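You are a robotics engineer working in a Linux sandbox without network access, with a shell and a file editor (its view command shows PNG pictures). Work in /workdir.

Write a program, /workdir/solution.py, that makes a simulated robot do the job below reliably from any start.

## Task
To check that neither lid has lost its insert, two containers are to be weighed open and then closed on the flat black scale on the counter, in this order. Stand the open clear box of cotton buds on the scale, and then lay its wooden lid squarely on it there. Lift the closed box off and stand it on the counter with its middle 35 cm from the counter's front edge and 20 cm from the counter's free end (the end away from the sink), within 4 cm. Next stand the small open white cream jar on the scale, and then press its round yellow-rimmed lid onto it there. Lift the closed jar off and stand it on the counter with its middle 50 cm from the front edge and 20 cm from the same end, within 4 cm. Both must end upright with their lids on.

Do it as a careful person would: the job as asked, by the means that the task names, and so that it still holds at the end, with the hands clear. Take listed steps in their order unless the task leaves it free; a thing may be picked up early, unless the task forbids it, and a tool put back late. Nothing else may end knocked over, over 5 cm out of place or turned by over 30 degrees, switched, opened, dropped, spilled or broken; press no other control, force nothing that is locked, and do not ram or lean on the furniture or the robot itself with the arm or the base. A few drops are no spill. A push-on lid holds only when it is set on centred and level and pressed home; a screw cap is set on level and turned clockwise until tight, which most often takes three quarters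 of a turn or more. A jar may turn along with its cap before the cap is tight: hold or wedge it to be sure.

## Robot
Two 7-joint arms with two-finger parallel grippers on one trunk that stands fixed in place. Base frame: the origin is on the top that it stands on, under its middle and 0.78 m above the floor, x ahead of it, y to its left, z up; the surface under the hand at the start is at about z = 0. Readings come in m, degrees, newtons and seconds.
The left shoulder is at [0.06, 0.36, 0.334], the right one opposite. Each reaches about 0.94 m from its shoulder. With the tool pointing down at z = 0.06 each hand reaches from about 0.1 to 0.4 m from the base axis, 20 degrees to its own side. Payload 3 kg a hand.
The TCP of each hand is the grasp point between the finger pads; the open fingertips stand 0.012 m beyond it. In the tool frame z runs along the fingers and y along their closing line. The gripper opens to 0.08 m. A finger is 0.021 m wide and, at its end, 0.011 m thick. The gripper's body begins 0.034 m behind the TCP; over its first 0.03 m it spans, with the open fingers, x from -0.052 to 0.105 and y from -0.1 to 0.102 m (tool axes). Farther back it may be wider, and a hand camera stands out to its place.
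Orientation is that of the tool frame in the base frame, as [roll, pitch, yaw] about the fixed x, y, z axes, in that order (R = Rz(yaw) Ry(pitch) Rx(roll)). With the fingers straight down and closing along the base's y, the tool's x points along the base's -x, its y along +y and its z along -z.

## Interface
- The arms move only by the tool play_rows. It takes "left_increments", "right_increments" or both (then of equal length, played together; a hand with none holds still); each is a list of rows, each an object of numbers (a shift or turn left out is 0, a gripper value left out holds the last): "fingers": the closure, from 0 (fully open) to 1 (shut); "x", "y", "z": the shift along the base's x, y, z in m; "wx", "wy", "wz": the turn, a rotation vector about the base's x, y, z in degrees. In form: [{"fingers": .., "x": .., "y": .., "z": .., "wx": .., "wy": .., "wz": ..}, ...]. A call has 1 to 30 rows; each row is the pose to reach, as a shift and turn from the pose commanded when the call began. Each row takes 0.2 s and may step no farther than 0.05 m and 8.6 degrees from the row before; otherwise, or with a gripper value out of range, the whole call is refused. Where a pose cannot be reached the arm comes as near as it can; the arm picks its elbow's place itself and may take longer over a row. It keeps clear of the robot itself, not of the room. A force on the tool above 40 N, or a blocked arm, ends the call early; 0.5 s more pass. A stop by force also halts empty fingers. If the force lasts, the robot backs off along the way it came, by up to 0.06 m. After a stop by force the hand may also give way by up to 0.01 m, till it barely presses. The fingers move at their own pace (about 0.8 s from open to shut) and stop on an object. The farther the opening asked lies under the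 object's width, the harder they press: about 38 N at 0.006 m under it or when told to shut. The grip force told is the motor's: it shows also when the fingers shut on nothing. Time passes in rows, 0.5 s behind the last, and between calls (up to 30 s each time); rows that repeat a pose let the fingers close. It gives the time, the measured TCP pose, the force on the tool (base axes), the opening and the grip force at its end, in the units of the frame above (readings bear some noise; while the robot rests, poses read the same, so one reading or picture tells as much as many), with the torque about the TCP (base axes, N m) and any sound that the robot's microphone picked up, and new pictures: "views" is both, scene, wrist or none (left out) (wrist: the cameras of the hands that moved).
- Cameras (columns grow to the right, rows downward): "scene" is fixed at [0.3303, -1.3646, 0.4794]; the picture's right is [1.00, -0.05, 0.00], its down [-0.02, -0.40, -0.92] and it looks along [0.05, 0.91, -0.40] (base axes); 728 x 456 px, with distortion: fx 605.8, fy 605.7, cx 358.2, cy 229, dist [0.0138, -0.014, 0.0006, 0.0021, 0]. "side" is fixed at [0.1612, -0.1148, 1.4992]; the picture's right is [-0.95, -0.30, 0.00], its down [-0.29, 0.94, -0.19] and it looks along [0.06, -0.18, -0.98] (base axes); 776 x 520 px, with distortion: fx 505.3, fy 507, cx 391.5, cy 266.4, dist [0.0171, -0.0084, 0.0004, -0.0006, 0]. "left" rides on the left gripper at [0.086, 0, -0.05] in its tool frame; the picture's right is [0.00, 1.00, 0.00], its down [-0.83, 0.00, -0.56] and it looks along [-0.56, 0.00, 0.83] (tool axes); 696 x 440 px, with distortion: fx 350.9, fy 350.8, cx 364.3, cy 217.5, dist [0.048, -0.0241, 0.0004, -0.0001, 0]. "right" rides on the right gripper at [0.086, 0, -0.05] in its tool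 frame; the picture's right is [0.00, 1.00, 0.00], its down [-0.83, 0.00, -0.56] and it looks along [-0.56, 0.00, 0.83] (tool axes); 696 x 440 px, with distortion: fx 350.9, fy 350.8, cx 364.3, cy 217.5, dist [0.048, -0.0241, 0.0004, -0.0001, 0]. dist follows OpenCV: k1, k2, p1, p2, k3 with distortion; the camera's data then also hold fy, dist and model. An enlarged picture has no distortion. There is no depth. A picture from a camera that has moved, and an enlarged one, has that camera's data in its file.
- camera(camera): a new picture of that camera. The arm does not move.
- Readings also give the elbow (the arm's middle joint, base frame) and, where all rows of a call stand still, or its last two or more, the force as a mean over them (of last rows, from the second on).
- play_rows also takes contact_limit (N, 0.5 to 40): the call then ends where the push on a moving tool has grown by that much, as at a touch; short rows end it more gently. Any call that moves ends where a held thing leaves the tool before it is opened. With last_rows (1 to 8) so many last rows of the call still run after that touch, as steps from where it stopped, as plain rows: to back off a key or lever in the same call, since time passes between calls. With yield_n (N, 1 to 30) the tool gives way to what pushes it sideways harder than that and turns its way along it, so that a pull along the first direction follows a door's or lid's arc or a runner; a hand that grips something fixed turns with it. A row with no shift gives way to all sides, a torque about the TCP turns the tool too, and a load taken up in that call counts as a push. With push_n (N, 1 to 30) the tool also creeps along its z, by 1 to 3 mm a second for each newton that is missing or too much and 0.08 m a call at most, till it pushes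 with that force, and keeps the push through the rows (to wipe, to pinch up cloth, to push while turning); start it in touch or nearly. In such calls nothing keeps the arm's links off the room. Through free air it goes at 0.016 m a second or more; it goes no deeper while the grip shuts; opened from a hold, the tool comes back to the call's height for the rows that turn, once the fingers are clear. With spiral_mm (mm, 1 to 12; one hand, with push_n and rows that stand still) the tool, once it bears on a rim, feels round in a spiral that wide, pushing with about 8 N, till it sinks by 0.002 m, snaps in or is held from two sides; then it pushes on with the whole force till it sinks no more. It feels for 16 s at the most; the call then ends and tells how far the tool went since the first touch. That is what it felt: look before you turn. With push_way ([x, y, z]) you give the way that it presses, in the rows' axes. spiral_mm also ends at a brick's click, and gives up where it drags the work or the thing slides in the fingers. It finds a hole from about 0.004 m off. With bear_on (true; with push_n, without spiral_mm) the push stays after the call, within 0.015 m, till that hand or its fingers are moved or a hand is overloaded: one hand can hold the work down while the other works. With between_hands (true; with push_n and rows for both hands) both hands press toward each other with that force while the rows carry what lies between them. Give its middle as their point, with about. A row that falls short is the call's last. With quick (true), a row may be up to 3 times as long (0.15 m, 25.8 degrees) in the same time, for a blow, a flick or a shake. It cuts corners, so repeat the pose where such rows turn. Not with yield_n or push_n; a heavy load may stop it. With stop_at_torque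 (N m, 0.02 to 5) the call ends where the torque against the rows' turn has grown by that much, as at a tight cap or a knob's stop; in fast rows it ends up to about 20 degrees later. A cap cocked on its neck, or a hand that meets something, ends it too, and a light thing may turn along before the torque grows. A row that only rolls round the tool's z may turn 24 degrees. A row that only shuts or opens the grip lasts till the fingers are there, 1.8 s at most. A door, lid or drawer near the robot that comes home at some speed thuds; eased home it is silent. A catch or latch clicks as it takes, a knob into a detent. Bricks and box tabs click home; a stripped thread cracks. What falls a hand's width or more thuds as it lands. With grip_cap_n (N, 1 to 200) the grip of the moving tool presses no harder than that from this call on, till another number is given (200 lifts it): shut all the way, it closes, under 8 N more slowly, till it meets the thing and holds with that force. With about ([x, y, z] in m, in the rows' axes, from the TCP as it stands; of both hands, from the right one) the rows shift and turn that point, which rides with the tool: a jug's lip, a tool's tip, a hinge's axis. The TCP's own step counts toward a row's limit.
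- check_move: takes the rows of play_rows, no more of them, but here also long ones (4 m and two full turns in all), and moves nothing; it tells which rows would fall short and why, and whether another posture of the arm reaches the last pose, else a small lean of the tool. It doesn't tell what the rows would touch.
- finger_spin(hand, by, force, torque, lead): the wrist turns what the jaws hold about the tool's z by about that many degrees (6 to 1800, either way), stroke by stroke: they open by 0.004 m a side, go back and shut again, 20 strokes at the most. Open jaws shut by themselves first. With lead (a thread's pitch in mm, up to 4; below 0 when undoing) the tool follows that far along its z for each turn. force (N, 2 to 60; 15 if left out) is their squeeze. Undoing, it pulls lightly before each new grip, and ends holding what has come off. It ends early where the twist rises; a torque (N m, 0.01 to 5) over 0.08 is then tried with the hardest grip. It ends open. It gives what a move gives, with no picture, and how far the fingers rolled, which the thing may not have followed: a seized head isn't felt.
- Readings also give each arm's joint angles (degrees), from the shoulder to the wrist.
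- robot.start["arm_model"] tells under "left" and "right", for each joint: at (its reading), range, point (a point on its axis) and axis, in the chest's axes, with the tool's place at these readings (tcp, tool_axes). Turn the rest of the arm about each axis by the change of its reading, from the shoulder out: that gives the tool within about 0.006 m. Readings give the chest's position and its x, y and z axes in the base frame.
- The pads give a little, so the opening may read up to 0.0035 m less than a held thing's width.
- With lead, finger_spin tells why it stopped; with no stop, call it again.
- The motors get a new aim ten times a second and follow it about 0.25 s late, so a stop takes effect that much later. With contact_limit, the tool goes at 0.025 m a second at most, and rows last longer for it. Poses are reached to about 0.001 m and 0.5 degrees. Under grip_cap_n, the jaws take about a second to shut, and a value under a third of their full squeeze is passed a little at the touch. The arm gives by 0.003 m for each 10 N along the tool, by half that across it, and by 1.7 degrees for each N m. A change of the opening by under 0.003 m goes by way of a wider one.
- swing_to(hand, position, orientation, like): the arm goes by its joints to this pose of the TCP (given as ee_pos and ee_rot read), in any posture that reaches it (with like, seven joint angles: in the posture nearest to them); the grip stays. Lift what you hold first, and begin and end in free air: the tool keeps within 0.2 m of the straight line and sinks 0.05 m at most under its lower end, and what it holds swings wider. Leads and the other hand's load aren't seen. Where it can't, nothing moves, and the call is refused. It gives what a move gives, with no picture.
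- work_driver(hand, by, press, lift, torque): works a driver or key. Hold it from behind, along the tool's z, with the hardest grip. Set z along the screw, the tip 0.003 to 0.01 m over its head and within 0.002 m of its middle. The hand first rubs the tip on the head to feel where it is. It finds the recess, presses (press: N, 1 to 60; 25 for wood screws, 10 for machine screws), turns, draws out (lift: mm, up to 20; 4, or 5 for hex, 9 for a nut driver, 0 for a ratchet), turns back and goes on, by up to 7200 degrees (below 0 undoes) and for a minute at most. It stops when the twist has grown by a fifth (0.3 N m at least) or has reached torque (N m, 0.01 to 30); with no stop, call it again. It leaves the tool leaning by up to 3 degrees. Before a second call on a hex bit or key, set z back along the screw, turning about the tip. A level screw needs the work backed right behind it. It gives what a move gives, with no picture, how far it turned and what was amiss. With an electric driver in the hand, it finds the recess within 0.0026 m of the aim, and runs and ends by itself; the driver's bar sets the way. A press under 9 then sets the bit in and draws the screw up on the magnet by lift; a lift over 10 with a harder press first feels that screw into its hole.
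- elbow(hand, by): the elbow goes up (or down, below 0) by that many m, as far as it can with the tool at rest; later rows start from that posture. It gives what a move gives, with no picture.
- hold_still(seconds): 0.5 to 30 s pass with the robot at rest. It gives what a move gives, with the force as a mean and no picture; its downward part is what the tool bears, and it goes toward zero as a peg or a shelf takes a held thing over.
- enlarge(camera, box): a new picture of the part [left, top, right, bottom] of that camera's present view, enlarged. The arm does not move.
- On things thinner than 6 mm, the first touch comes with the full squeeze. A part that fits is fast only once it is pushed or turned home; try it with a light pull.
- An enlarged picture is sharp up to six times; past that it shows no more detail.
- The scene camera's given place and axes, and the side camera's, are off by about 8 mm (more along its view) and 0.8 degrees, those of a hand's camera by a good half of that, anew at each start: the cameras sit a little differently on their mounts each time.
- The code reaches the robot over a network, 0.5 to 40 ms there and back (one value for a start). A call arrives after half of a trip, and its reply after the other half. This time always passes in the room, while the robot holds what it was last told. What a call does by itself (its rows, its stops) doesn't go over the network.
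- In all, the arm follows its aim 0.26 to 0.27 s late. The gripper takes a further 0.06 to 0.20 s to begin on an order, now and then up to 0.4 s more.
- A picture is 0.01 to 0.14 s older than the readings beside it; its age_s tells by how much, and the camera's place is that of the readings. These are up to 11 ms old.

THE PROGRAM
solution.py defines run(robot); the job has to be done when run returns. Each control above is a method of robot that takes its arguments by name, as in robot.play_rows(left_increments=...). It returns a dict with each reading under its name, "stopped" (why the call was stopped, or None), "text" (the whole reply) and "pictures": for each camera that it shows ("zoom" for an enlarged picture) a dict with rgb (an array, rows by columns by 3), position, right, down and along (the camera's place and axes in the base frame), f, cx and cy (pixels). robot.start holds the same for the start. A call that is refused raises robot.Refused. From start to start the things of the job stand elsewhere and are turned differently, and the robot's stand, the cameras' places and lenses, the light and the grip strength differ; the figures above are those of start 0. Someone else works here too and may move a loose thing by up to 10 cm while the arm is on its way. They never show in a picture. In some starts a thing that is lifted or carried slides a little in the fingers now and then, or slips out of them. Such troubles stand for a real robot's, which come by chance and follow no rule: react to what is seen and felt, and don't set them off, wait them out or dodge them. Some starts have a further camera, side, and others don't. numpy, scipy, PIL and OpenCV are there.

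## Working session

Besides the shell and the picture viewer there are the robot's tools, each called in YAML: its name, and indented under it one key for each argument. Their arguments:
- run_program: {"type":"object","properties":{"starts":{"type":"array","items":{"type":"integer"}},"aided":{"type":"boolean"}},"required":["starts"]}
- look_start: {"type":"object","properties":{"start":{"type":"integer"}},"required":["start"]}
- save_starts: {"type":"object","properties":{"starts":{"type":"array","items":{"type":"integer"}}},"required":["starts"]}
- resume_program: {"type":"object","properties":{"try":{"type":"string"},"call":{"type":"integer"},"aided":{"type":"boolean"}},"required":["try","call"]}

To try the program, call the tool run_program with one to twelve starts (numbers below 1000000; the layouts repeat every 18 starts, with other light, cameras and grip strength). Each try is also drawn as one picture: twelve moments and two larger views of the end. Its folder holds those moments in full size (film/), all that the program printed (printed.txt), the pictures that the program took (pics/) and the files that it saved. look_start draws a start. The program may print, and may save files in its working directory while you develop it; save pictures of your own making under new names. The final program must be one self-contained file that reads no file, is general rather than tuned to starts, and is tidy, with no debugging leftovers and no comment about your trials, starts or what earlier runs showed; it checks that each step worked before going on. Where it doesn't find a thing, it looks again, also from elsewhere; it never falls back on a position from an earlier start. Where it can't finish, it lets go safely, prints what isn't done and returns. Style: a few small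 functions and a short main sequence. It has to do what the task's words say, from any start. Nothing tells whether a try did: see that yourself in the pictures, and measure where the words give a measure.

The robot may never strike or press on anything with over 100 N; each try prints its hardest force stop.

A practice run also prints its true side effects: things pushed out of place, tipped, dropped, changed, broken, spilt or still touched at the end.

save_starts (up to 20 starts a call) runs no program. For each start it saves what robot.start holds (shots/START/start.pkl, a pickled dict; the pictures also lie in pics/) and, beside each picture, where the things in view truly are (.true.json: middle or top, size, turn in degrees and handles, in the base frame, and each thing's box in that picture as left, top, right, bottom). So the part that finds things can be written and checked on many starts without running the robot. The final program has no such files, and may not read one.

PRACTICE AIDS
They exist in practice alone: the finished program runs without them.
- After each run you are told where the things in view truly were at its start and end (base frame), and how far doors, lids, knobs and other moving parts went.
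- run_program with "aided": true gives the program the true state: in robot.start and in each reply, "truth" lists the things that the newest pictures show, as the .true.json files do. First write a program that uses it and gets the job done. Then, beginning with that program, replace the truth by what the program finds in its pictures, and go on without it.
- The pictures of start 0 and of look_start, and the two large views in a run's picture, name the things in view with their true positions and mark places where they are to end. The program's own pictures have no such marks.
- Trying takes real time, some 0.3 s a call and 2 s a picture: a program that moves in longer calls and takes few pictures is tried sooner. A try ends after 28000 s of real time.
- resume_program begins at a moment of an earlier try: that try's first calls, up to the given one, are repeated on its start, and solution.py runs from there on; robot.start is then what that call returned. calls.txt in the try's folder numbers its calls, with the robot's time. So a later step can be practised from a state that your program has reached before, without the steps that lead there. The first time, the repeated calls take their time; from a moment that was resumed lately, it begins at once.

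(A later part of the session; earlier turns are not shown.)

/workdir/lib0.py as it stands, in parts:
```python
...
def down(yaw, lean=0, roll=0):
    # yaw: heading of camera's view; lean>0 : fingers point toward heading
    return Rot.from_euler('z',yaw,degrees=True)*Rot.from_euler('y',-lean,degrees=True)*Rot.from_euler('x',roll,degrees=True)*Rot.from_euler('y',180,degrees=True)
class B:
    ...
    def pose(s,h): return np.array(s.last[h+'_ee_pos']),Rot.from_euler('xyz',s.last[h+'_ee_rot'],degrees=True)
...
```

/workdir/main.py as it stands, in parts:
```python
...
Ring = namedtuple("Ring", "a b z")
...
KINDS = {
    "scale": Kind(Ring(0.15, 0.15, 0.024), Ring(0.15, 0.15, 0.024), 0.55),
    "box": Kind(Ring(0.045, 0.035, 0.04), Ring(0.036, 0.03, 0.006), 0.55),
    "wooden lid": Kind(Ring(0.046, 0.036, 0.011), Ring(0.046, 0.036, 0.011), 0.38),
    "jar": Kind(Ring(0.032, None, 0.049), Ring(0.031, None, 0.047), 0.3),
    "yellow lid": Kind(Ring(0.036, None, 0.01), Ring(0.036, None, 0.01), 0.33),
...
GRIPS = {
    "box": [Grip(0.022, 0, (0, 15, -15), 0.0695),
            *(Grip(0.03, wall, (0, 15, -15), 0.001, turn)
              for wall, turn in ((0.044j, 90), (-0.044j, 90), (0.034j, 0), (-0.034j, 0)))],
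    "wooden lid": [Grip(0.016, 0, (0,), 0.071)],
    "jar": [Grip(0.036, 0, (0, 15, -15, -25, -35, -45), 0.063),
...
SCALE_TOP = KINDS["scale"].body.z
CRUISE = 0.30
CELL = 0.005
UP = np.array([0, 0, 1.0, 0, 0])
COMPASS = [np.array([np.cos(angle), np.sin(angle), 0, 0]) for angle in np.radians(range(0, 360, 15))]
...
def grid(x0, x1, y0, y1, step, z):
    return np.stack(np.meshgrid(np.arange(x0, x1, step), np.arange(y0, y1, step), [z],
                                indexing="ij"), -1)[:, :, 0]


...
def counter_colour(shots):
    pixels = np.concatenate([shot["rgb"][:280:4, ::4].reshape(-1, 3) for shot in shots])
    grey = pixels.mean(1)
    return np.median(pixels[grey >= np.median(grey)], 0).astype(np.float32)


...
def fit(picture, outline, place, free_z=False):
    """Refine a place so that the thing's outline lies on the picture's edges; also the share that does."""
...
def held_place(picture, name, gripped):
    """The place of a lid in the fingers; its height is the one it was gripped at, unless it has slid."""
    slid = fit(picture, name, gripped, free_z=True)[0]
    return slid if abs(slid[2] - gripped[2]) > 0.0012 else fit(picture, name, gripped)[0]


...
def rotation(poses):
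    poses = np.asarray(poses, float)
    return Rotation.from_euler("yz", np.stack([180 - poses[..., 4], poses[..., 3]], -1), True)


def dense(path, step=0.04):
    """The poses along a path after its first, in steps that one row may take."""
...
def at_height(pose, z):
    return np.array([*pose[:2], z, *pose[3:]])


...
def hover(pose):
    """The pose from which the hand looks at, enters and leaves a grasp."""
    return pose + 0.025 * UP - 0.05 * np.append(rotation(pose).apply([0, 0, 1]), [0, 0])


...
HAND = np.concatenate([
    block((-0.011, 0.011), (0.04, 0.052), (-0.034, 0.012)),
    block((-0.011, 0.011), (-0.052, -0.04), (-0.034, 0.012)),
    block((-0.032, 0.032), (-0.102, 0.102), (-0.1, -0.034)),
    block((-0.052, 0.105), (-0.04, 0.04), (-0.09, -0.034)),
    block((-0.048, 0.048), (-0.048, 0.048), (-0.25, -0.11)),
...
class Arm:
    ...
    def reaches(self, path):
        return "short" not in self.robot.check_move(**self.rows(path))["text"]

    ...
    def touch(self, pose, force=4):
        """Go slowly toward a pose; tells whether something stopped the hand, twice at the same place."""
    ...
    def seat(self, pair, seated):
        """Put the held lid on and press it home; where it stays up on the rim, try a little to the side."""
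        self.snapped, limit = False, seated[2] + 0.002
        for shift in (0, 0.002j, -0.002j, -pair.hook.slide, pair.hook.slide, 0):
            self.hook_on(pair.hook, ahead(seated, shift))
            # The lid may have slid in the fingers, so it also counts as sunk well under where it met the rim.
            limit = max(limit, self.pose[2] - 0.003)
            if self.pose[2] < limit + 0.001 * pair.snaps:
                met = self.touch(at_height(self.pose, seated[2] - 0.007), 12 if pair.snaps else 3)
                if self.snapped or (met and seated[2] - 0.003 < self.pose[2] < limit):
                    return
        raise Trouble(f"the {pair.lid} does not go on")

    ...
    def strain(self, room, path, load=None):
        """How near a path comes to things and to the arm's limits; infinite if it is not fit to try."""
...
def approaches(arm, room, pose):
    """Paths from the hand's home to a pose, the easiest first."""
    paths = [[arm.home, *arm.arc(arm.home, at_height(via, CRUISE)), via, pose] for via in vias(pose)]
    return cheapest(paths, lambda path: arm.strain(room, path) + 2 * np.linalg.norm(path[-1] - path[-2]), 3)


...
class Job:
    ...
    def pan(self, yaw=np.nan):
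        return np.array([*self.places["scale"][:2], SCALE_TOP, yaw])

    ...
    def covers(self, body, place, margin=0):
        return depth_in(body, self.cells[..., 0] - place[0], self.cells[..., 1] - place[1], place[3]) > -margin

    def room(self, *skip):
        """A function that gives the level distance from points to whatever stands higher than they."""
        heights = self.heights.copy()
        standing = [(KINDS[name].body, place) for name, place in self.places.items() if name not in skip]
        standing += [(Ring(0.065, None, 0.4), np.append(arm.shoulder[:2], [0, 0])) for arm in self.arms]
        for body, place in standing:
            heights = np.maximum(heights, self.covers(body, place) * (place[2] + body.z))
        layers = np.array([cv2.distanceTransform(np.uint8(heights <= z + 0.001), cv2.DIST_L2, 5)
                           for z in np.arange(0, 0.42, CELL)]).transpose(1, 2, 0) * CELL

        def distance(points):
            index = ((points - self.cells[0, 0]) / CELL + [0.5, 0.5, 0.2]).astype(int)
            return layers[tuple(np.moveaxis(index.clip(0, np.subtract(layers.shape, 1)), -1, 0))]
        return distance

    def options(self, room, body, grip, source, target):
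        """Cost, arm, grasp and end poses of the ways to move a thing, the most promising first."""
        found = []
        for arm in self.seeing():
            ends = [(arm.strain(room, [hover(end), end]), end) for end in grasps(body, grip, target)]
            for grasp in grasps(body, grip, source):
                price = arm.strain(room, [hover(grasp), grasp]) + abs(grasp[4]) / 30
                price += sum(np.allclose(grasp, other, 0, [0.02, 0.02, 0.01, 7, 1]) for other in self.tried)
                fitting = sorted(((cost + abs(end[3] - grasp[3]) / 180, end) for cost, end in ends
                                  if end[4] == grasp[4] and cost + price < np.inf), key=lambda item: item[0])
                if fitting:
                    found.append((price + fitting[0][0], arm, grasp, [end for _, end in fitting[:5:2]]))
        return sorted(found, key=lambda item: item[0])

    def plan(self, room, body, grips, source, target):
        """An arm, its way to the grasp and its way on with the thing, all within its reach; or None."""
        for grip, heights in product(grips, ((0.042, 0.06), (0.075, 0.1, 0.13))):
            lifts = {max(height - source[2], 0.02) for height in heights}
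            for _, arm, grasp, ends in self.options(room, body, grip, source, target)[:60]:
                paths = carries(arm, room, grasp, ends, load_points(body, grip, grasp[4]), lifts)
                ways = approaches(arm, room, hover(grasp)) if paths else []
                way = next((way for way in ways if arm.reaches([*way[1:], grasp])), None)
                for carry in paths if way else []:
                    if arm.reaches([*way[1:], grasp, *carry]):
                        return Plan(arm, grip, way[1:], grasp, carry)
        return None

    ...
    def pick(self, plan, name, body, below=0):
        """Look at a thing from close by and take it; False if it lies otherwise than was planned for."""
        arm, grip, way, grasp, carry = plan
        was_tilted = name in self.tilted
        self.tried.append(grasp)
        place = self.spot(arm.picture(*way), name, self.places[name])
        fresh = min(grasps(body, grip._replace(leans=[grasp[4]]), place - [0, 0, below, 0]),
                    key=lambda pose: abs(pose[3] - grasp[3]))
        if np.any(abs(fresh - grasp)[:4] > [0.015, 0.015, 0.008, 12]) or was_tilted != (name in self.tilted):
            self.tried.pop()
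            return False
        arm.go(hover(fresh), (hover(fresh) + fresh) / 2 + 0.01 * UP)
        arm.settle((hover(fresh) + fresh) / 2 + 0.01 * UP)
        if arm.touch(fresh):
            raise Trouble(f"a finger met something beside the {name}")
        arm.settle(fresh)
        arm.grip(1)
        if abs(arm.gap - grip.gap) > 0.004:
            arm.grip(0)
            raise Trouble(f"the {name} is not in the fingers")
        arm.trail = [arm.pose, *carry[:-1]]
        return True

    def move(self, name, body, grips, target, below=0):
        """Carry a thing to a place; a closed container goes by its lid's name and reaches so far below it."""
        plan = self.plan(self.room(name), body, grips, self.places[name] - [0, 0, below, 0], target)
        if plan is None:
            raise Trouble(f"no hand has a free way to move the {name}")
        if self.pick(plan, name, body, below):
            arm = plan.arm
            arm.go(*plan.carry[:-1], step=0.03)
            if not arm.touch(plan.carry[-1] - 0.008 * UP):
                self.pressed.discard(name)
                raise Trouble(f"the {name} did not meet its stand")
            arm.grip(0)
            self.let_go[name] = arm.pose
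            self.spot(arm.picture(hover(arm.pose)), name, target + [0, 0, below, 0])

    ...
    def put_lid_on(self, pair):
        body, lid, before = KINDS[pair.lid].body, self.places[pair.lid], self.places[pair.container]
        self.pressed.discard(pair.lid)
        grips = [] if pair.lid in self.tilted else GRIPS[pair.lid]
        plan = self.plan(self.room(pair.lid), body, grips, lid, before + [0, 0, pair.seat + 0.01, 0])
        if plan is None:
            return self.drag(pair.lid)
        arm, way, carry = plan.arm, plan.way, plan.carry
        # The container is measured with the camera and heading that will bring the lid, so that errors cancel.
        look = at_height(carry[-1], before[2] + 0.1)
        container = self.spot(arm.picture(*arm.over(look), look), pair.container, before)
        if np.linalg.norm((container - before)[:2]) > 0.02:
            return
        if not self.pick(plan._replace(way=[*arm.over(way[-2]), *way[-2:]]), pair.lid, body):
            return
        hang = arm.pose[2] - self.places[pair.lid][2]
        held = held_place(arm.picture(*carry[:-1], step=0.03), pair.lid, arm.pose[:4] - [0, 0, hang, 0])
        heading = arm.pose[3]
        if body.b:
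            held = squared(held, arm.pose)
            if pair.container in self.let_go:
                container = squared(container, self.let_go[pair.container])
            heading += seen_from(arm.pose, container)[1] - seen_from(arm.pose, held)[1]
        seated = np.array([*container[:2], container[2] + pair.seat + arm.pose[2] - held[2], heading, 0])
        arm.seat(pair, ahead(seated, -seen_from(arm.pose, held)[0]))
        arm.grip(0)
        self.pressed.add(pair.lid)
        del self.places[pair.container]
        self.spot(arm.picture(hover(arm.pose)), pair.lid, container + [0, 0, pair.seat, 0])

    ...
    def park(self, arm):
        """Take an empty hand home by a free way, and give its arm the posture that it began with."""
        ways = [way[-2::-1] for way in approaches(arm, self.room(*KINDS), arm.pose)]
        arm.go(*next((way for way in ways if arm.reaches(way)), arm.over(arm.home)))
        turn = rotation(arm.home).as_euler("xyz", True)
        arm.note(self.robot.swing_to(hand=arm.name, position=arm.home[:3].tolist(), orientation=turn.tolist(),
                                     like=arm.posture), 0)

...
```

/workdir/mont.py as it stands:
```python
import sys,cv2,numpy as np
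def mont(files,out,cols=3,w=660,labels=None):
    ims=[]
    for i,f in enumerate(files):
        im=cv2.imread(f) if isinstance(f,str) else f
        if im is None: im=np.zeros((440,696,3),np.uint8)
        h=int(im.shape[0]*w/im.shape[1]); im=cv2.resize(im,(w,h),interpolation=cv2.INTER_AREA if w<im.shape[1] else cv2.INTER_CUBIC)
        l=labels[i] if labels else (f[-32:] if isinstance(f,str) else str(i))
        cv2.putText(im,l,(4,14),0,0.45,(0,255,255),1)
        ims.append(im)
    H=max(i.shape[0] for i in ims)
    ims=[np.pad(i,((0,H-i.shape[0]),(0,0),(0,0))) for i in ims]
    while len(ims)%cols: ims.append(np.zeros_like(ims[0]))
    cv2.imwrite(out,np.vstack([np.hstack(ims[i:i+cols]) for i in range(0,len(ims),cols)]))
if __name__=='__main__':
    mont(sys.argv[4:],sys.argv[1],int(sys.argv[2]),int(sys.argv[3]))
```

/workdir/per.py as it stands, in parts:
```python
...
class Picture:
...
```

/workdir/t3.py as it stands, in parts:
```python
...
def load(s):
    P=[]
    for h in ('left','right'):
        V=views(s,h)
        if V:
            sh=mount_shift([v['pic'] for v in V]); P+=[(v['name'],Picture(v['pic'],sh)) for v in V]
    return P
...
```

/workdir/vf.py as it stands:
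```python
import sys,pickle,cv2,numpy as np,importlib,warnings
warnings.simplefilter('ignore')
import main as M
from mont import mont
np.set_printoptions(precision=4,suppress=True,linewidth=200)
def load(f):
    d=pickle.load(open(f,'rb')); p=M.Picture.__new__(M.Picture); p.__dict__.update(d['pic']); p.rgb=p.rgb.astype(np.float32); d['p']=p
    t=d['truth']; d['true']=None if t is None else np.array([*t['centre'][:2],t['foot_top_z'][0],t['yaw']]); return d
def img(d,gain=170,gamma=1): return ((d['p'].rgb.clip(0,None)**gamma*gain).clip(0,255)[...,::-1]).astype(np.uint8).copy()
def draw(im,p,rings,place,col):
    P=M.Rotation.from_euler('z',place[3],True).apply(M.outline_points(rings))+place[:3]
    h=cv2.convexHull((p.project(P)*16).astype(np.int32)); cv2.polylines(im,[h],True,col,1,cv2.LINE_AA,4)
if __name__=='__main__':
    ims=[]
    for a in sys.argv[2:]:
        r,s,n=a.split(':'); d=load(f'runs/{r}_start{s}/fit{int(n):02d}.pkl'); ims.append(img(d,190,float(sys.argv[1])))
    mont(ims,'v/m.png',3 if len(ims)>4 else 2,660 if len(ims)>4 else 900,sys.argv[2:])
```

resume_program:
  try: "029_start137"
  call: 277
  aided: true

```text
start 137: the program ran to its end; ended at 297 s after 2 calls; force stops 0; side effects: cream jar/cap is still touched; picture: runs/033_start137/film.png
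truly, at the start (base frame, m): cotton bud box middle [0.468, 0.125, 0.02], turned 24.0 degrees; bathroom scale pan top [0.27, -0.072, 0.024], turned 0.0 degrees; cotton bud box lid middle [0.491, -0.031, 0.006], turned -152.0 degrees; bathroom counter top [0.32, 0.285, 0.0], turned 0.0 degrees; body butter jar middle [0.024, 0.136, 0.025], turned -99.0 degrees; lid middle [0.61, 0.21, 0.202], turned -90.0 degrees; conditioner bottle flip lid middle [0.61, -0.26, 0.2], turned to -0.0 degrees (shut 0.0, open 150.0); mouthwash bottle middle [0.61, 0.21, 0.107], turned -90.0 degrees; conditioner bottle middle [0.61, -0.26, 0.097], turned -90.0 degrees; lid middle [0.51, -0.16, 0.005], turned 0.0 degrees; toothpaste tube middle [0.63, 0.35, 0.083], turned -90.0 degrees; cotton bud middle [0.478, 0.107, 0.006], turned 24.0 degrees; cotton bud middle [0.478, 0.101, 0.006], turned 24.0 degrees; cotton bud middle [0.472, 0.117, 0.006], turned 23.0 degrees; cotton bud middle [0.471, 0.123, 0.006], turned 23.0 degrees; cotton bud middle [0.472, 0.111, 0.006], turned 24.0 degrees
truly, at the end (base frame, m): cotton bud box middle [0.285, -0.348, 0.02], turned -30.0 degrees; bathroom scale pan top [0.27, -0.072, 0.024], turned 0.0 degrees; cotton bud box lid middle [0.285, -0.348, 0.042], turned 150.0 degrees; bathroom counter top [0.32, 0.285, 0.0], turned 0.0 degrees; body butter jar middle [0.273, -0.087, 0.049], turned -98.0 degrees; lid middle [0.272, -0.088, 0.102], turned 0.0 degrees; bathroom scale middle [0.27, -0.09, 0.012], turned 0.0 degrees; cotton bud middle [0.299, -0.325, 0.006], turned -30.0 degrees; cotton bud middle [0.294, -0.329, 0.006], turned -30.0 degrees; cotton bud middle [0.294, -0.336, 0.006], turned -30.0 degrees; cotton bud middle [0.29, -0.34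, 0.006], turned -29.0 degrees; cotton bud middle [0.285, -0.344, 0.006], turned -30.0 degrees; cotton bud middle [0.286, -0.351, 0.006], turned -30.0 degrees; cotton bud middle [0.281, -0.355, 0.006], turned -30.0 degrees; cotton bud middle [0.277, -0.359, 0.006], turned -29.0 degrees; cotton bud middle [0.277, -0.366, 0.006], turned -29.0 degrees
truly, parts that move: conditioner bottle flip lid turns from 0 (shut) to 150 (open) degrees: -0 at the start, -0 to -0 on the way, -0 at the end; soap pump slides from 0 (shut) to 16 (open) mm: -0 at the start, -0 to -0 on the way, -0 at the end; tilting mirror glass turns from 0 (shut) to 40 (open) degrees: 0 at the start, 0 to 0 on the way, 0 at the end; right upper drawer slides from 0 (shut) to 410 (open) mm: 0 at the start, 0 to 0 on the way, 0 at the end
start left [  0.2741  -0.0891   0.0835 -44.7997  -0.2   ] 0.0708 [-0.9, 0.3, 4.6] [('jar', [0.274, -0.088, 0.049], [0.024, 0.073], 0), ('lid', [0.274, -0.089, 0.073], [0.068, 0.078], 0)] False
still left [  0.2741  -0.0886   0.0836 -44.7995  -0.3   ] 0.0708 [-0.7, 0.4, 2.5] [('jar', [0.274, -0.088, 0.049], [0.024, 0.073], 0), ('lid', [0.274, -0.088, 0.073], [0.068, 0.079], 0)] False
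up left [  0.273   -0.0879   0.1121 -44.7991  -0.5   ] 0.0708 [0.6, -0.4, -0.6] [('jar', [0.273, -0.087, 0.049], [0.024, 0.073], 0), ('lid', [0.272, -0.088, 0.102], [0.097, 0.107], 1)] False
```

```bash
cd /workdir && cat > t26.py <<'EOF'
import glob,re,pickle,numpy as np
R={'wooden lid':[],'yellow lid':[]}; sn=[]
for f in sorted(glob.glob('runs/01[5-8]_start*/log.txt')+glob.glob('runs/027*/log.txt')+glob.glob('runs/032*/log.txt')):
    L=open(f).read().split('\n'); sn.append(sum('snap' in l for l in L))
    for i,l in enumerate(L):
        m=re.search(r'fit (\d+) (wooden lid|yellow lid) ',l)
        if m and re.search(r'grip \w+ 1',L[i-1]):
            try: d=pickle.load(open(f.replace('log.txt',f'fit{int(m[1]):02d}.pkl'),'rb'))
            except Exception: continue
            t=d['truth']; dz=(d['out'][0][2]-d['guess'][2])*1e3
            R[m[2]].append(round(dz,1))
            if abs(dz)>1.2: print(f.split('/')[1],m[1],m[2],f'{dz:.1f} share {d["out"][1]:.2f}', t and ('true dz',round((t['foot_top_z'][0]-d['guess'][2])*1e3,1),'tilt',t['tilt']))
for k,v in R.items(): print(k,len(v),np.percentile(v,[0,10,50,90,100]))
print(np.bincount(sn))
EOF
python t26.py
```

```text
015_start28 13 wooden lid -1.9 share 0.54 ('true dz', np.float64(-2.9), 'tilt', 1)
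016_start51 25 wooden lid -1.6 share 0.78 ('true dz', np.float64(-0.1), 'tilt', 0)
018_start108 19 wooden lid -2.9 share 1.00 None
018_start110 19 wooden lid -3.0 share 0.62 None
018_start116 19 wooden lid -4.7 share 0.69 None
018_start117 19 wooden lid -1.3 share 1.00 None
018_start123 13 wooden lid -1.4 share 0.71 None
wooden lid 38 [-4.7  -1.69 -0.2   0.33  0.6 ]
yellow lid 31 [-0.8 -0.5 -0.1  0.5  0.8]
[ 9 41]
```

```bash
cd /workdir && for f in runs/01[5-8]_start*/log.txt runs/027*/log.txt; do grep -q snap $f || echo -n "$(echo $f | cut -d/ -f2):$(grep -c 'move yellow' $f) "; done; echo; grep -m1 survey runs/032_start137/log.txt | grep -o '\[\[.*'; cat > solution.py <<'EOF'
import pickle
def run(robot):
    pickle.dump(dict(robot.start), open("start.pkl", "wb"))
    print(robot.start["left_ee_pos"], list(robot.start["pictures"]))
EOF
```

```text
015_start28:0 015_start33:0 015_start41:0 015_start43:0 015_start56:0 015_start57:0 016_start46:0 016_start61:0 017_start100:0 
[[-1.1, -3.9, -2.0], [3.6, -1.4, -3.5]]
```

resume_program:
  try: "029_start137"
  call: 269
  aided: true

```text
start 137: the program ran to its end; ended at 284 s after 0 calls; force stops 0; side effects: cream jar/cap is still touched; picture: runs/034_start137/film.png
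truly, at the start (base frame, m): cotton bud box middle [0.468, 0.125, 0.02], turned 24.0 degrees; bathroom scale pan top [0.27, -0.072, 0.024], turned 0.0 degrees; cotton bud box lid middle [0.491, -0.031, 0.006], turned -152.0 degrees; bathroom counter top [0.32, 0.285, 0.0], turned 0.0 degrees; body butter jar middle [0.024, 0.136, 0.025], turned -99.0 degrees; lid middle [0.61, 0.21, 0.202], turned -90.0 degrees; conditioner bottle flip lid middle [0.61, -0.26, 0.2], turned to -0.0 degrees (shut 0.0, open 150.0); mouthwash bottle middle [0.61, 0.21, 0.107], turned -90.0 degrees; conditioner bottle middle [0.61, -0.26, 0.097], turned -90.0 degrees; lid middle [0.51, -0.16, 0.005], turned 0.0 degrees; toothpaste tube middle [0.63, 0.35, 0.083], turned -90.0 degrees; cotton bud middle [0.478, 0.107, 0.006], turned 24.0 degrees; cotton bud middle [0.478, 0.101, 0.006], turned 24.0 degrees; cotton bud middle [0.472, 0.117, 0.006], turned 23.0 degrees; cotton bud middle [0.471, 0.123, 0.006], turned 23.0 degrees; cotton bud middle [0.472, 0.111, 0.006], turned 24.0 degrees
truly, at the end (base frame, m): cotton bud box middle [0.285, -0.348, 0.02], turned -30.0 degrees; bathroom scale pan top [0.27, -0.072, 0.024], turned 0.0 degrees; cotton bud box lid middle [0.285, -0.348, 0.042], turned 150.0 degrees; bathroom counter top [0.32, 0.285, 0.0], turned 0.0 degrees; body butter jar middle [0.274, -0.09, 0.049], turned -98.0 degrees; lid middle [0.274, -0.091, 0.097], turned 0.0 degrees; bathroom scale middle [0.27, -0.09, 0.012], turned 0.0 degrees; cotton bud middle [0.299, -0.325, 0.006], turned -30.0 degrees; cotton bud middle [0.294, -0.329, 0.006], turned -30.0 degrees; cotton bud middle [0.294, -0.336, 0.006], turned -30.0 degrees; cotton bud middle [0.29, -0.34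, 0.006], turned -29.0 degrees; cotton bud middle [0.285, -0.344, 0.006], turned -30.0 degrees; cotton bud middle [0.286, -0.351, 0.006], turned -30.0 degrees; cotton bud middle [0.281, -0.355, 0.006], turned -30.0 degrees; cotton bud middle [0.277, -0.359, 0.006], turned -29.0 degrees; cotton bud middle [0.277, -0.366, 0.006], turned -29.0 degrees
truly, parts that move: conditioner bottle flip lid turns from 0 (shut) to 150 (open) degrees: -0 at the start, -0 to -0 on the way, -0 at the end; soap pump slides from 0 (shut) to 16 (open) mm: -0 at the start, -0 to -0 on the way, -0 at the end; tilting mirror glass turns from 0 (shut) to 40 (open) degrees: 0 at the start, 0 to 0 on the way, 0 at the end; right upper drawer slides from 0 (shut) to 410 (open) mm: 0 at the start, 0 to 0 on the way, 0 at the end
[0.2744, -0.091, 0.1073] ['left']
```

```bash
cd /workdir && python - <<'EOF'
from vf import *
import glob,json
S=pickle.load(open('runs/034_start137/start.pkl','rb')); shot=S['pictures']['left']
print([(t['centre'],t['foot_top_z']) for t in S['truth'] if t['name']=='lid' and t['size'][0]>0.05])
L=[dict(rgb=cv2.imread(f)[...,::-1]) for f in sorted(glob.glob('runs/032_start137/pics/*_left.png'))[2:10]]
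w=M.counter_colour(L); ims=[]
for sh in ([-1.1,-3.9,-2.0],[-1.1,-3.6,-2.5],[-1.1,-4.2,-1.0],[-0.8,-3.9,-3]):
  p=M.Picture(shot,w,np.array(sh)/1e3)
  for z in (0.0915,0.0925,0.0935):
    g=np.array([0.2744,-0.091,z,-45]); a=M.fit(p,'yellow lid',g,True); print(sh,z,a[0],round(a[1],2),M.fit(p,'yellow lid',g)[0])
EOF
```

```text
[([0.274, -0.091, 0.097], [0.092, 0.102])]
[-1.1, -3.9, -2.0] 0.0915 [  0.2733  -0.0912   0.0922 -45.    ] 0.86 [  0.2737  -0.0917   0.0915 -45.    ]
[-1.1, -3.9, -2.0] 0.0925 [  0.2733  -0.0912   0.0922 -45.    ] 0.86 [  0.2732  -0.0911   0.0925 -45.    ]
[-1.1, -3.9, -2.0] 0.0935 [  0.2733  -0.0912   0.0922 -45.    ] 0.86 [  0.2726  -0.0905   0.0935 -45.    ]
[-1.1, -3.6, -2.5] 0.0915 [  0.2733  -0.0913   0.0928 -45.    ] 0.86 [  0.274   -0.0919   0.0915 -45.    ]
[-1.1, -3.6, -2.5] 0.0925 [  0.2733  -0.0913   0.0928 -45.    ] 0.86 [  0.2735  -0.0914   0.0925 -45.    ]
[-1.1, -3.6, -2.5] 0.0935 [  0.2733  -0.0913   0.0928 -45.    ] 0.86 [  0.2728  -0.0908   0.0935 -45.    ]
[-1.1, -4.2, -1.0] 0.0915 [  0.2735  -0.0914   0.0913 -45.    ] 0.86 [  0.2733  -0.0914   0.0915 -45.    ]
[-1.1, -4.2, -1.0] 0.0925 [  0.2735  -0.0914   0.0913 -45.    ] 0.86 [  0.2728  -0.0907   0.0925 -45.    ]
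[-1.1, -4.2, -1.0] 0.0935 [  0.2735  -0.0914   0.0913 -45.    ] 0.86 [  0.2725  -0.09     0.0935 -45.    ]
[-0.8, -3.9, -3] 0.0915 [  0.2731  -0.0906   0.0931 -45.    ] 0.86 [  0.2739  -0.0912   0.0915 -45.    ]
[-0.8, -3.9, -3] 0.0925 [  0.2731  -0.0906   0.0931 -45.    ] 0.86 [  0.2734  -0.0911   0.0925 -45.    ]
[-0.8, -3.9, -3] 0.0935 [  0.2731  -0.0906   0.0931 -45.    ] 0.86 [  0.2728  -0.0904   0.0935 -45.    ]
```

```bash
cd /workdir && python - <<'EOF'
s=open('main.py').read()
def rep(a,b):
    global s
    assert s.count(a)==1,a
    s=s.replace(a,b)
rep('''            limit = max(limit, self.pose[2] - 0.003)
            if self.pose[2] < limit + 0.001 * pair.snaps:
                met = self.touch(at_height(self.pose, seated[2] - 0.007), 12 if pair.snaps else 3)
                if self.snapped or (met and seated[2] - 0.003 < self.pose[2] < limit):
                    return
''','''            limit = max(limit, self.pose[2] - 0.0035)
            met = self.touch(at_height(self.pose, seated[2] - 0.007), 12 if pair.snaps else 3)
            if self.snapped or (met and seated[2] - 0.004 < self.pose[2] < limit):
                return
''')
rep('''unless it has slid."""''','''unless it has slid down."""''')
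rep("if abs(slid[2] - gripped[2]) > 0.0012 else","if slid[2] < gripped[2] - 0.0012 else")
rep('''    def room(self, *skip):
        """A function that gives the level distance from points to whatever stands higher than they."""
        heights = self.heights.copy()
''','''    def room(self, *skip, berth=0):
        """A function that gives the level distance from points to whatever stands higher than they.

        Tall things count as wider by the berth, and as higher: a thin spout or handle may go unseen.
        """
        heights = self.heights.copy()
        if berth:
            tall = (heights + 0.04) * ((heights > 0.13) & (heights < 1) & (self.cells[..., 0] > 0.2))
            disc = cv2.getStructuringElement(cv2.MORPH_ELLIPSE, (2 * round(berth / CELL) + 1,) * 2)
            heights = np.maximum(heights, cv2.dilate(tall, disc))
''')
rep('''                price = arm.strain(room, [hover(grasp), grasp]) + abs(grasp[4]) / 30
                price += sum(np.allclose(grasp, other, 0, [0.02, 0.02, 0.01, 7, 1]) for other in self.tried)
''','''                tries = sum(np.allclose(grasp, other, 0, [0.02, 0.02, 0.01, 7, 1]) for other in self.tried)
                price = arm.strain(room, [hover(grasp), grasp]) + abs(grasp[4]) / 30
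                price += tries if tries < 3 else np.inf
''')
rep('''    def plan(self, room, body, grips, source, target):''','''    def plan(self, name, body, grips, source, target):''')
rep('''        for grip, heights in product(grips, ((0.042, 0.06), (0.075, 0.1, 0.13))):
''','''        rooms = [self.room(name, berth=berth) for berth in BERTHS]
        for grip, room, heights in product(grips, rooms, ((0.042, 0.06), (0.075, 0.1, 0.13))):
''')
rep("self.plan(self.room(name), body,","self.plan(name, body,")
rep("self.plan(self.room(pair.lid), body,","self.plan(pair.lid, body,")
rep('''        ways = [way[-2::-1] for way in approaches(arm, self.room(*KINDS), arm.pose)]
''','''        ways = (way[-2::-1] for berth in BERTHS for way in approaches(arm, self.room(*KINDS, berth=berth), arm.pose))
''')
rep("CRUISE = 0.30\n","CRUISE = 0.30\nBERTHS = (0.06, 0)\n")
rep('''            self.tried.pop()
            return False
''','''            self.tried.pop()
            return False
        if not arm.reaches([hover(fresh), fresh, *carry]):
            return False
''')
rep("False if it lies otherwise than was planned for.","False if the plan does not suit it as it lies.")
open('main.py','w').write(s)
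EOF
awk 'length>115' main.py
cat > t27.py <<'EOF'
# does the berth cover the spout, and which plans come out offline?
import glob,pickle,numpy as np,warnings,sys
warnings.simplefilter('ignore')
import main as M
np.set_printoptions(precision=3,suppress=True,linewidth=200)
class R: start=pickle.load(open('shots/0/start.pkl','rb'))
M.Arm.reaches=lambda s,p:True
for f in sorted(glob.glob('runs/0*/heights*.npy')):
    n=int(f.split('start')[1].split('/')[0])%18
    if n not in (0,3,6) or not glob.glob(f.replace('heights','survey').replace('npy','pkl')): continue
    S=pickle.load(open(f.replace('heights','survey').replace('npy','pkl'),'rb')); job=M.Job(R); job.heights=np.load(f).astype(float); job.places=S['places']; job.corner=S['corner']
    job.cells=M.grid(-0.2,0.86,S['y0'],S['y0']+1.61,M.CELL,0)[:job.heights.shape[0],:job.heights.shape[1]]
    ys=-0.69 if n==3 else -0.59; tip=np.array([[0.362,ys+0.51,0.18]]); out=f'{f[5:]} {n} tip {job.room(berth=0.06)(tip)[0]:.3f} plain {job.room()(tip)[0]:.3f}'
    if 'jar' in job.places and job.places['jar'][2]==0 and f.endswith('1.npy'):
        job.arms[1].shift=np.zeros(3)
        for b in ((0.06,),(0,)):
            M.BERTHS=b; p=job.plan('jar',M.KINDS['jar'].body,M.GRIPS['jar'],job.places['jar'],job.pan(0))
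            out+=' | '+(str(p and (p.grasp[2:].tolist(),(p.way[-2]-p.way[-1])[:2].round(2).tolist(),round(p.carry[0][2]-p.grasp[2],3).item(),(p.carry[1]-p.carry[0])[:2].round(2).tolist())))
    print(out,flush=True)
EOF
python t27.py
```

```text
        ways = (way[-2::-1] for berth in BERTHS for way in approaches(arm, self.room(*KINDS, berth=berth), arm.pose))
012_start36/heights1.npy 0 tip 0.000 plain 0.078 | ([0.036, 30.0, -25.0], [0.0, 0.0], 0.06, [0.0, 0.0]) | ([0.036, 0.0, -35.0], [0.0, 0.0], 0.06, [0.0, 0.0])
012_start36/heights2.npy 0 tip 0.000 plain 0.057
012_start36/heights3.npy 0 tip 0.007 plain 0.066
012_start39/heights1.npy 3 tip 0.000 plain 0.000 | None | None
012_start39/heights2.npy 3 tip 0.000 plain 0.000
012_start39/heights3.npy 3 tip 0.000 plain 0.237
014_start54/heights1.npy 0 tip 0.018 plain 0.239 | ([0.036, 15.0, -35.0], [0.0, 0.0], 0.06, [0.1, 0.0]) | ([0.036, 15.0, -35.0], [0.0, 0.0], 0.042, [0.0, 0.0])
014_start54/heights2.npy 0 tip 0.000 plain 0.056
014_start54/heights3.npy 0 tip 0.005 plain 0.061
015_start57/heights1.npy 3 tip 0.000 plain 0.235 | None | ([0.036, 75.0, -45.0], [0.0, 0.0], 0.06, [0.0, 0.0])
015_start57/heights2.npy 3 tip 0.000 plain 0.062
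015_start57/heights3.npy 3 tip 0.016 plain 0.235
015_start57/heights4.npy 3 tip 0.010 plain 0.235
015_start57/heights5.npy 3 tip 0.005 plain 0.062
015_start57/heights6.npy 3 tip 0.011 plain 0.235
015_start57/heights7.npy 3 tip 0.010 plain 0.237
015_start57/heights8.npy 3 tip 0.000 plain 0.062
017_start93/heights1.npy 3 tip 0.010 plain 0.231 | None | ([0.036, 75.0, -45.0], [0.0, 0.0], 0.06, [0.0, 0.0])
017_start93/heights2.npy 3 tip 0.000 plain 0.051
017_start93/heights3.npy 3 tip 0.000 plain 0.067
017_start96/heights1.npy 6 tip 0.005 plain 0.083 | ([0.036, 90.0, -25.0], [0.0, 0.0], 0.06, [0.0, 0.0]) | ([0.036, 90.0, -25.0], [0.0, 0.0], 0.06, [0.0, 0.0])
017_start96/heights2.npy 6 tip 0.000 plain 0.060
017_start96/heights3.npy 6 tip 0.005 plain 0.061
017_start96/heights4.npy 6 tip 0.000 plain 0.234
018_start108/heights1.npy 0 tip 0.000 plain 0.000 | None | ([0.036, 15.0, -35.0], [0.0, 0.0], 0.06, [0.0, 0.0])
018_start108/heights2.npy 0 tip 0.000 plain 0.061
018_start108/heights3.npy 0 tip 0.000 plain 0.073
018_start111/heights1.npy 3 tip 0.000 plain 0.000 | None | ([0.036, 75.0, -45.0], [0.0, 0.0], 0.13, [0.15, -0.06])
018_start111/heights2.npy 3 tip 0.000 plain 0.000
018_start111/heights3.npy 3 tip 0.005 plain 0.232
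018_start111/heights4.npy 3 tip 0.000 plain 0.000
018_start114/heights1.npy 6 tip 0.005 plain 0.235 | ([0.036, 90.0, -25.0], [0.0, 0.0], 0.06, [0.0, 0.0]) | ([0.036, 90.0, -25.0], [0.0, 0.0], 0.06, [0.0, 0.0])
018_start114/heights2.npy 6 tip 0.000 plain 0.051
027_start126/heights1.npy 0 tip 0.000 plain 0.000 | ([0.043, 45.0, -20.0], [0.0, 0.0], 0.13, [0.0, 0.0]) | ([0.036, 0.0, -35.0], [0.0, 0.0], 0.042, [0.0, 0.0])
027_start126/heights2.npy 0 tip 0.000 plain 0.000
027_start129/heights1.npy 3 tip 0.015 plain 0.236 | ([0.036, 90.0, -45.0], [0.0, 0.0], 0.13, [0.0, 0.0]) | ([0.036, 75.0, -45.0], [0.0, 0.0], 0.06, [0.0, 0.0])
027_start129/heights2.npy 3 tip 0.000 plain 0.061
027_start129/heights3.npy 3 tip 0.010 plain 0.235
027_start129/heights4.npy 3 tip 0.015 plain 0.232
027_start129/heights5.npy 3 tip 0.000 plain 0.015
027_start132/heights1.npy 6 tip 0.000 plain 0.040 | ([0.036, 90.0, -25.0], [0.0, 0.0], 0.042, [0.0, 0.0]) | ([0.036, 90.0, -25.0], [0.0, 0.0], 0.042, [0.0, 0.0])
027_start132/heights2.npy 6 tip 0.000 plain 0.000
032_start147/heights1.npy 3 tip 0.000 plain 0.005 | None | ([0.036, 60.0, -45.0], [0.0, 0.0], 0.06, [0.1, 0.0])
032_start147/heights2.npy 3 tip 0.000 plain 0.020
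032_start147/heights3.npy 3 tip 0.010 plain 0.067
```

```bash
cd /workdir && nproc && cat > t28.py <<'EOF'
import glob,pickle,numpy as np,warnings,sys,cv2
from multiprocessing import Pool
warnings.simplefilter('ignore')
import main as M
from itertools import product
class R: start=pickle.load(open('shots/0/start.pkl','rb'))
M.Arm.reaches=lambda s,p:True
def getjob(f):
    S=pickle.load(open(f.replace('heights','survey').replace('npy','pkl'),'rb')); job=M.Job(R); job.heights=np.load(f).astype(float); job.places=S['places']; job.corner=S['corner']
    job.cells=M.grid(-0.2,0.86,S['y0'],S['y0']+1.61,M.CELL,0)[:job.heights.shape[0],:job.heights.shape[1]]; return job
def mkroom(job,name,berth,thr,top,cap):
    heights=job.heights.copy(); tall=np.maximum(heights,top)*((heights>thr)&(heights<1)&(job.cells[...,0]>0.2))
    halo=cv2.dilate(tall,cv2.getStructuringElement(cv2.MORPH_ELLIPSE,(2*round(berth/M.CELL)+1,)*2))*(berth>0)
    standing=[(M.KINDS[n].body,p) for n,p in job.places.items() if n!=name]+[(M.Ring(0.065,None,0.4),np.append(a.shoulder[:2],[0,0])) for a in job.arms]
    for b,p in standing: heights=np.maximum(heights,job.covers(b,p)*(p[2]+b.z))
    layers=np.array([cv2.distanceTransform(np.uint8(np.maximum(heights,halo*(z>cap))<=z+0.001),cv2.DIST_L2,5) for z in np.arange(0,0.42,M.CELL)]).transpose(1,2,0)*M.CELL
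    def d(points):
        i=((points-job.cells[0,0])/M.CELL+[0.5,0.5,0.2]).astype(int); return layers[tuple(np.moveaxis(i.clip(0,np.subtract(layers.shape,1)),-1,0))]
    return d
def clear(p,ys):
    poses=M.dense([*p.way,p.grasp,*p.carry],0.01); ax=M.rotation(poses).as_matrix()
    P=(poses[:,None,:3]+M.HAND@ax.transpose(0,2,1)).reshape(-1,3)
    al=ax[:,:,2]; fl=poses[:,:3]-0.207*al; o=np.cross(al,np.cross(fl-p.arm.shoulder,al)); W=fl-0.088*o/np.linalg.norm(o,axis=1,keepdims=True)
    S=np.array([[x,ys+0.51,0.175] for x in np.arange(0.362,0.435,0.005)])
    return min(M.spatial.cKDTree(P).query(S)[0].min()-0.006, M.spatial.cKDTree(W).query(S)[0].min()-0.066)
SCH=eval(sys.argv[1])
def one(a):
    f,n=a; job=getjob(f); ys=-0.69 if n==3 else -0.59; job.arms[1].shift=np.zeros(3); out=[]
    job.places['jar']=np.array([*{0:(0.138,-0.136),3:(0.111,-0.226),6:(0.054,-0.15)}[n],0,0])
    for k in ('box','wooden lid'): job.places.pop(k,0)
    for berths,thr,top,cap in SCH:
        r='none'
        for b in berths:
            room=mkroom(job,'jar',b,thr,top,cap); job.room=lambda *a,**k:room; M.BERTHS=(0,)
            p=job.plan('jar',M.KINDS['jar'].body,M.GRIPS['jar'],job.places['jar'],job.pan(0))
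            if p: r=f'b{b*100:.0f} h{p.grasp[3]:3.0f} l{(p.carry[0][2]-p.grasp[2])*100:2.0f} c{clear(p,ys)*1e3:3.0f}'; break
        out.append(f'{r:18}')
    H=job.heights; near=lambda x,y:H[np.hypot(job.cells[...,0]-x,job.cells[...,1]-y)<0.05].max()
    return f'{n} {f[5:-4].replace("start","").replace("/heights",":"):10} d{near(.43,ys+.51):.2f} c{near(.28,ys+.625):.2f} | '+' | '.join(out)
if __name__=='__main__':
    A=[(f,int(f.split('start')[1].split('/')[0])%18) for f in sorted(glob.glob('runs/0*/heights[12].npy'))]
    A=sorted([a for a in A if a[1] in (0,3,6) and glob.glob(a[0].replace('heights','survey').replace('npy','pkl')) and '012' not in a[0]],key=lambda a:a[1])
    for l in Pool().imap(one,A): print(l,flush=True)
EOF
time python t28.py "[((0,),1,0,0),((0.06,0.03,0),0.14,0.19,0),((0.06,0.03,0),0.14,0.19,0.13),((0.06,0.03,0),0.13,0.19,0.13)]"
```

```text
2
0 014_54:1   d0.17 c0.13 | b0 h 15 l 4 c  1   | b6 h 15 l 6 c 26   | b6 h 15 l 6 c 26   | b6 h 15 l 6 c 26  
0 014_54:2   d0.20 c0.13 | b0 h 15 l 6 c 29   | b6 h 90 l 6 c 49   | b6 h 90 l 6 c 49   | b6 h 45 l 4 c 39  
0 018_108:1  d0.20 c0.14 | b0 h  0 l 6 c 28   | b6 h 90 l13 c 75   | b6 h 90 l13 c 75   | b6 h 45 l13 c 81  
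0 018_108:2  d0.21 c0.15 | b0 h  0 l 6 c 26   | b6 h 45 l 6 c 54   | b6 h 45 l 6 c 54   | b6 h 45 l 6 c 54  
0 027_126:1  d0.20 c0.13 | b0 h  0 l 4 c 37   | b6 h 90 l13 c 75   | b6 h 90 l13 c 75   | b6 h 90 l13 c 75  
0 027_126:2  d0.21 c0.14 | b0 h 15 l 6 c 29   | b6 h 30 l13 c 74   | b6 h 30 l13 c 74   | b6 h 30 l13 c 74  
3 015_57:1   d0.16 c0.14 | b0 h 75 l 6 c -4   | b6 h 75 l 6 c 22   | b6 h 75 l 6 c 22   | b3 h 75 l 6 c  5  
3 015_57:2   d0.20 c0.13 | b0 h 75 l 6 c 22   | b6 h 75 l 6 c 22   | b6 h 75 l 6 c 22   | b6 h 75 l 6 c 22  
3 017_93:1   d0.17 c0.14 | b0 h 75 l 6 c -3   | b6 h 75 l 6 c 22   | b6 h 75 l 6 c 22   | b3 h 75 l13 c 28  
3 017_93:2   d0.20 c0.14 | b0 h 75 l10 c 10   | b6 h 45 l10 c 26   | b6 h 45 l10 c 26   | b6 h 60 l13 c 50  
3 018_111:1  d0.20 c0.15 | b0 h 75 l13 c 31   | b3 h 75 l13 c 43   | b3 h 75 l13 c 43   | b3 h 75 l13 c 43  
3 018_111:2  d0.20 c0.14 | b0 h 75 l13 c 31   | b3 h 75 l13 c 38   | b3 h 75 l13 c 38   | b3 h 75 l13 c 42  
3 027_129:1  d0.16 c0.14 | b0 h 75 l 6 c -3   | b6 h 75 l 6 c 21   | b6 h 75 l 6 c 21   | b3 h 75 l13 c 27  
3 027_129:2  d0.20 c0.14 | b0 h 90 l 6 c -3   | b6 h 75 l13 c 33   | b6 h 75 l13 c 33   | b3 h 75 l10 c 19  
3 032_147:1  d0.20 c0.13 | b0 h 60 l 6 c 11   | b3 h 60 l13 c 39   | b3 h 60 l13 c 39   | b3 h 60 l13 c 39  
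3 032_147:2  d0.20 c0.13 | b0 h 60 l 6 c 11   | b3 h 75 l 6 c 21   | b3 h 75 l 6 c 21   | b3 h 75 l 6 c 21  
6 017_96:1   d0.18 c0.13 | b0 h 90 l 6 c 58   | b6 h 90 l 6 c 65   | b6 h 90 l 6 c 65   | b6 h 90 l 6 c 65  
6 017_96:2   d0.20 c0.13 | b0 h 90 l 6 c 58   | b6 h 90 l 6 c 58   | b6 h 90 l 6 c 58   | b6 h 90 l 6 c 58  
6 018_114:1  d0.17 c0.14 | b0 h 90 l 6 c 63   | b6 h 90 l 6 c 63   | b6 h 90 l 6 c 63   | b6 h 90 l 6 c 63  
6 018_114:2  d0.21 c0.15 | b0 h 90 l 6 c 63   | b6 h 90 l 6 c 66   | b6 h 90 l 6 c 66   | b6 h 90 l 6 c 66  
6 027_132:1  d0.20 c0.13 | b0 h 90 l 4 c 54   | b6 h 90 l 4 c 57   | b6 h 90 l 4 c 57   | b6 h 90 l 4 c 57  
6 027_132:2  d0.20 c0.13 | b0 h 90 l 6 c 58   | b6 h 90 l13 c 86   | b6 h 90 l13 c 86   | b6 h 90 l13 c 86  
real	1m28.940s
user	2m52.114s
sys	0m1.065s
```

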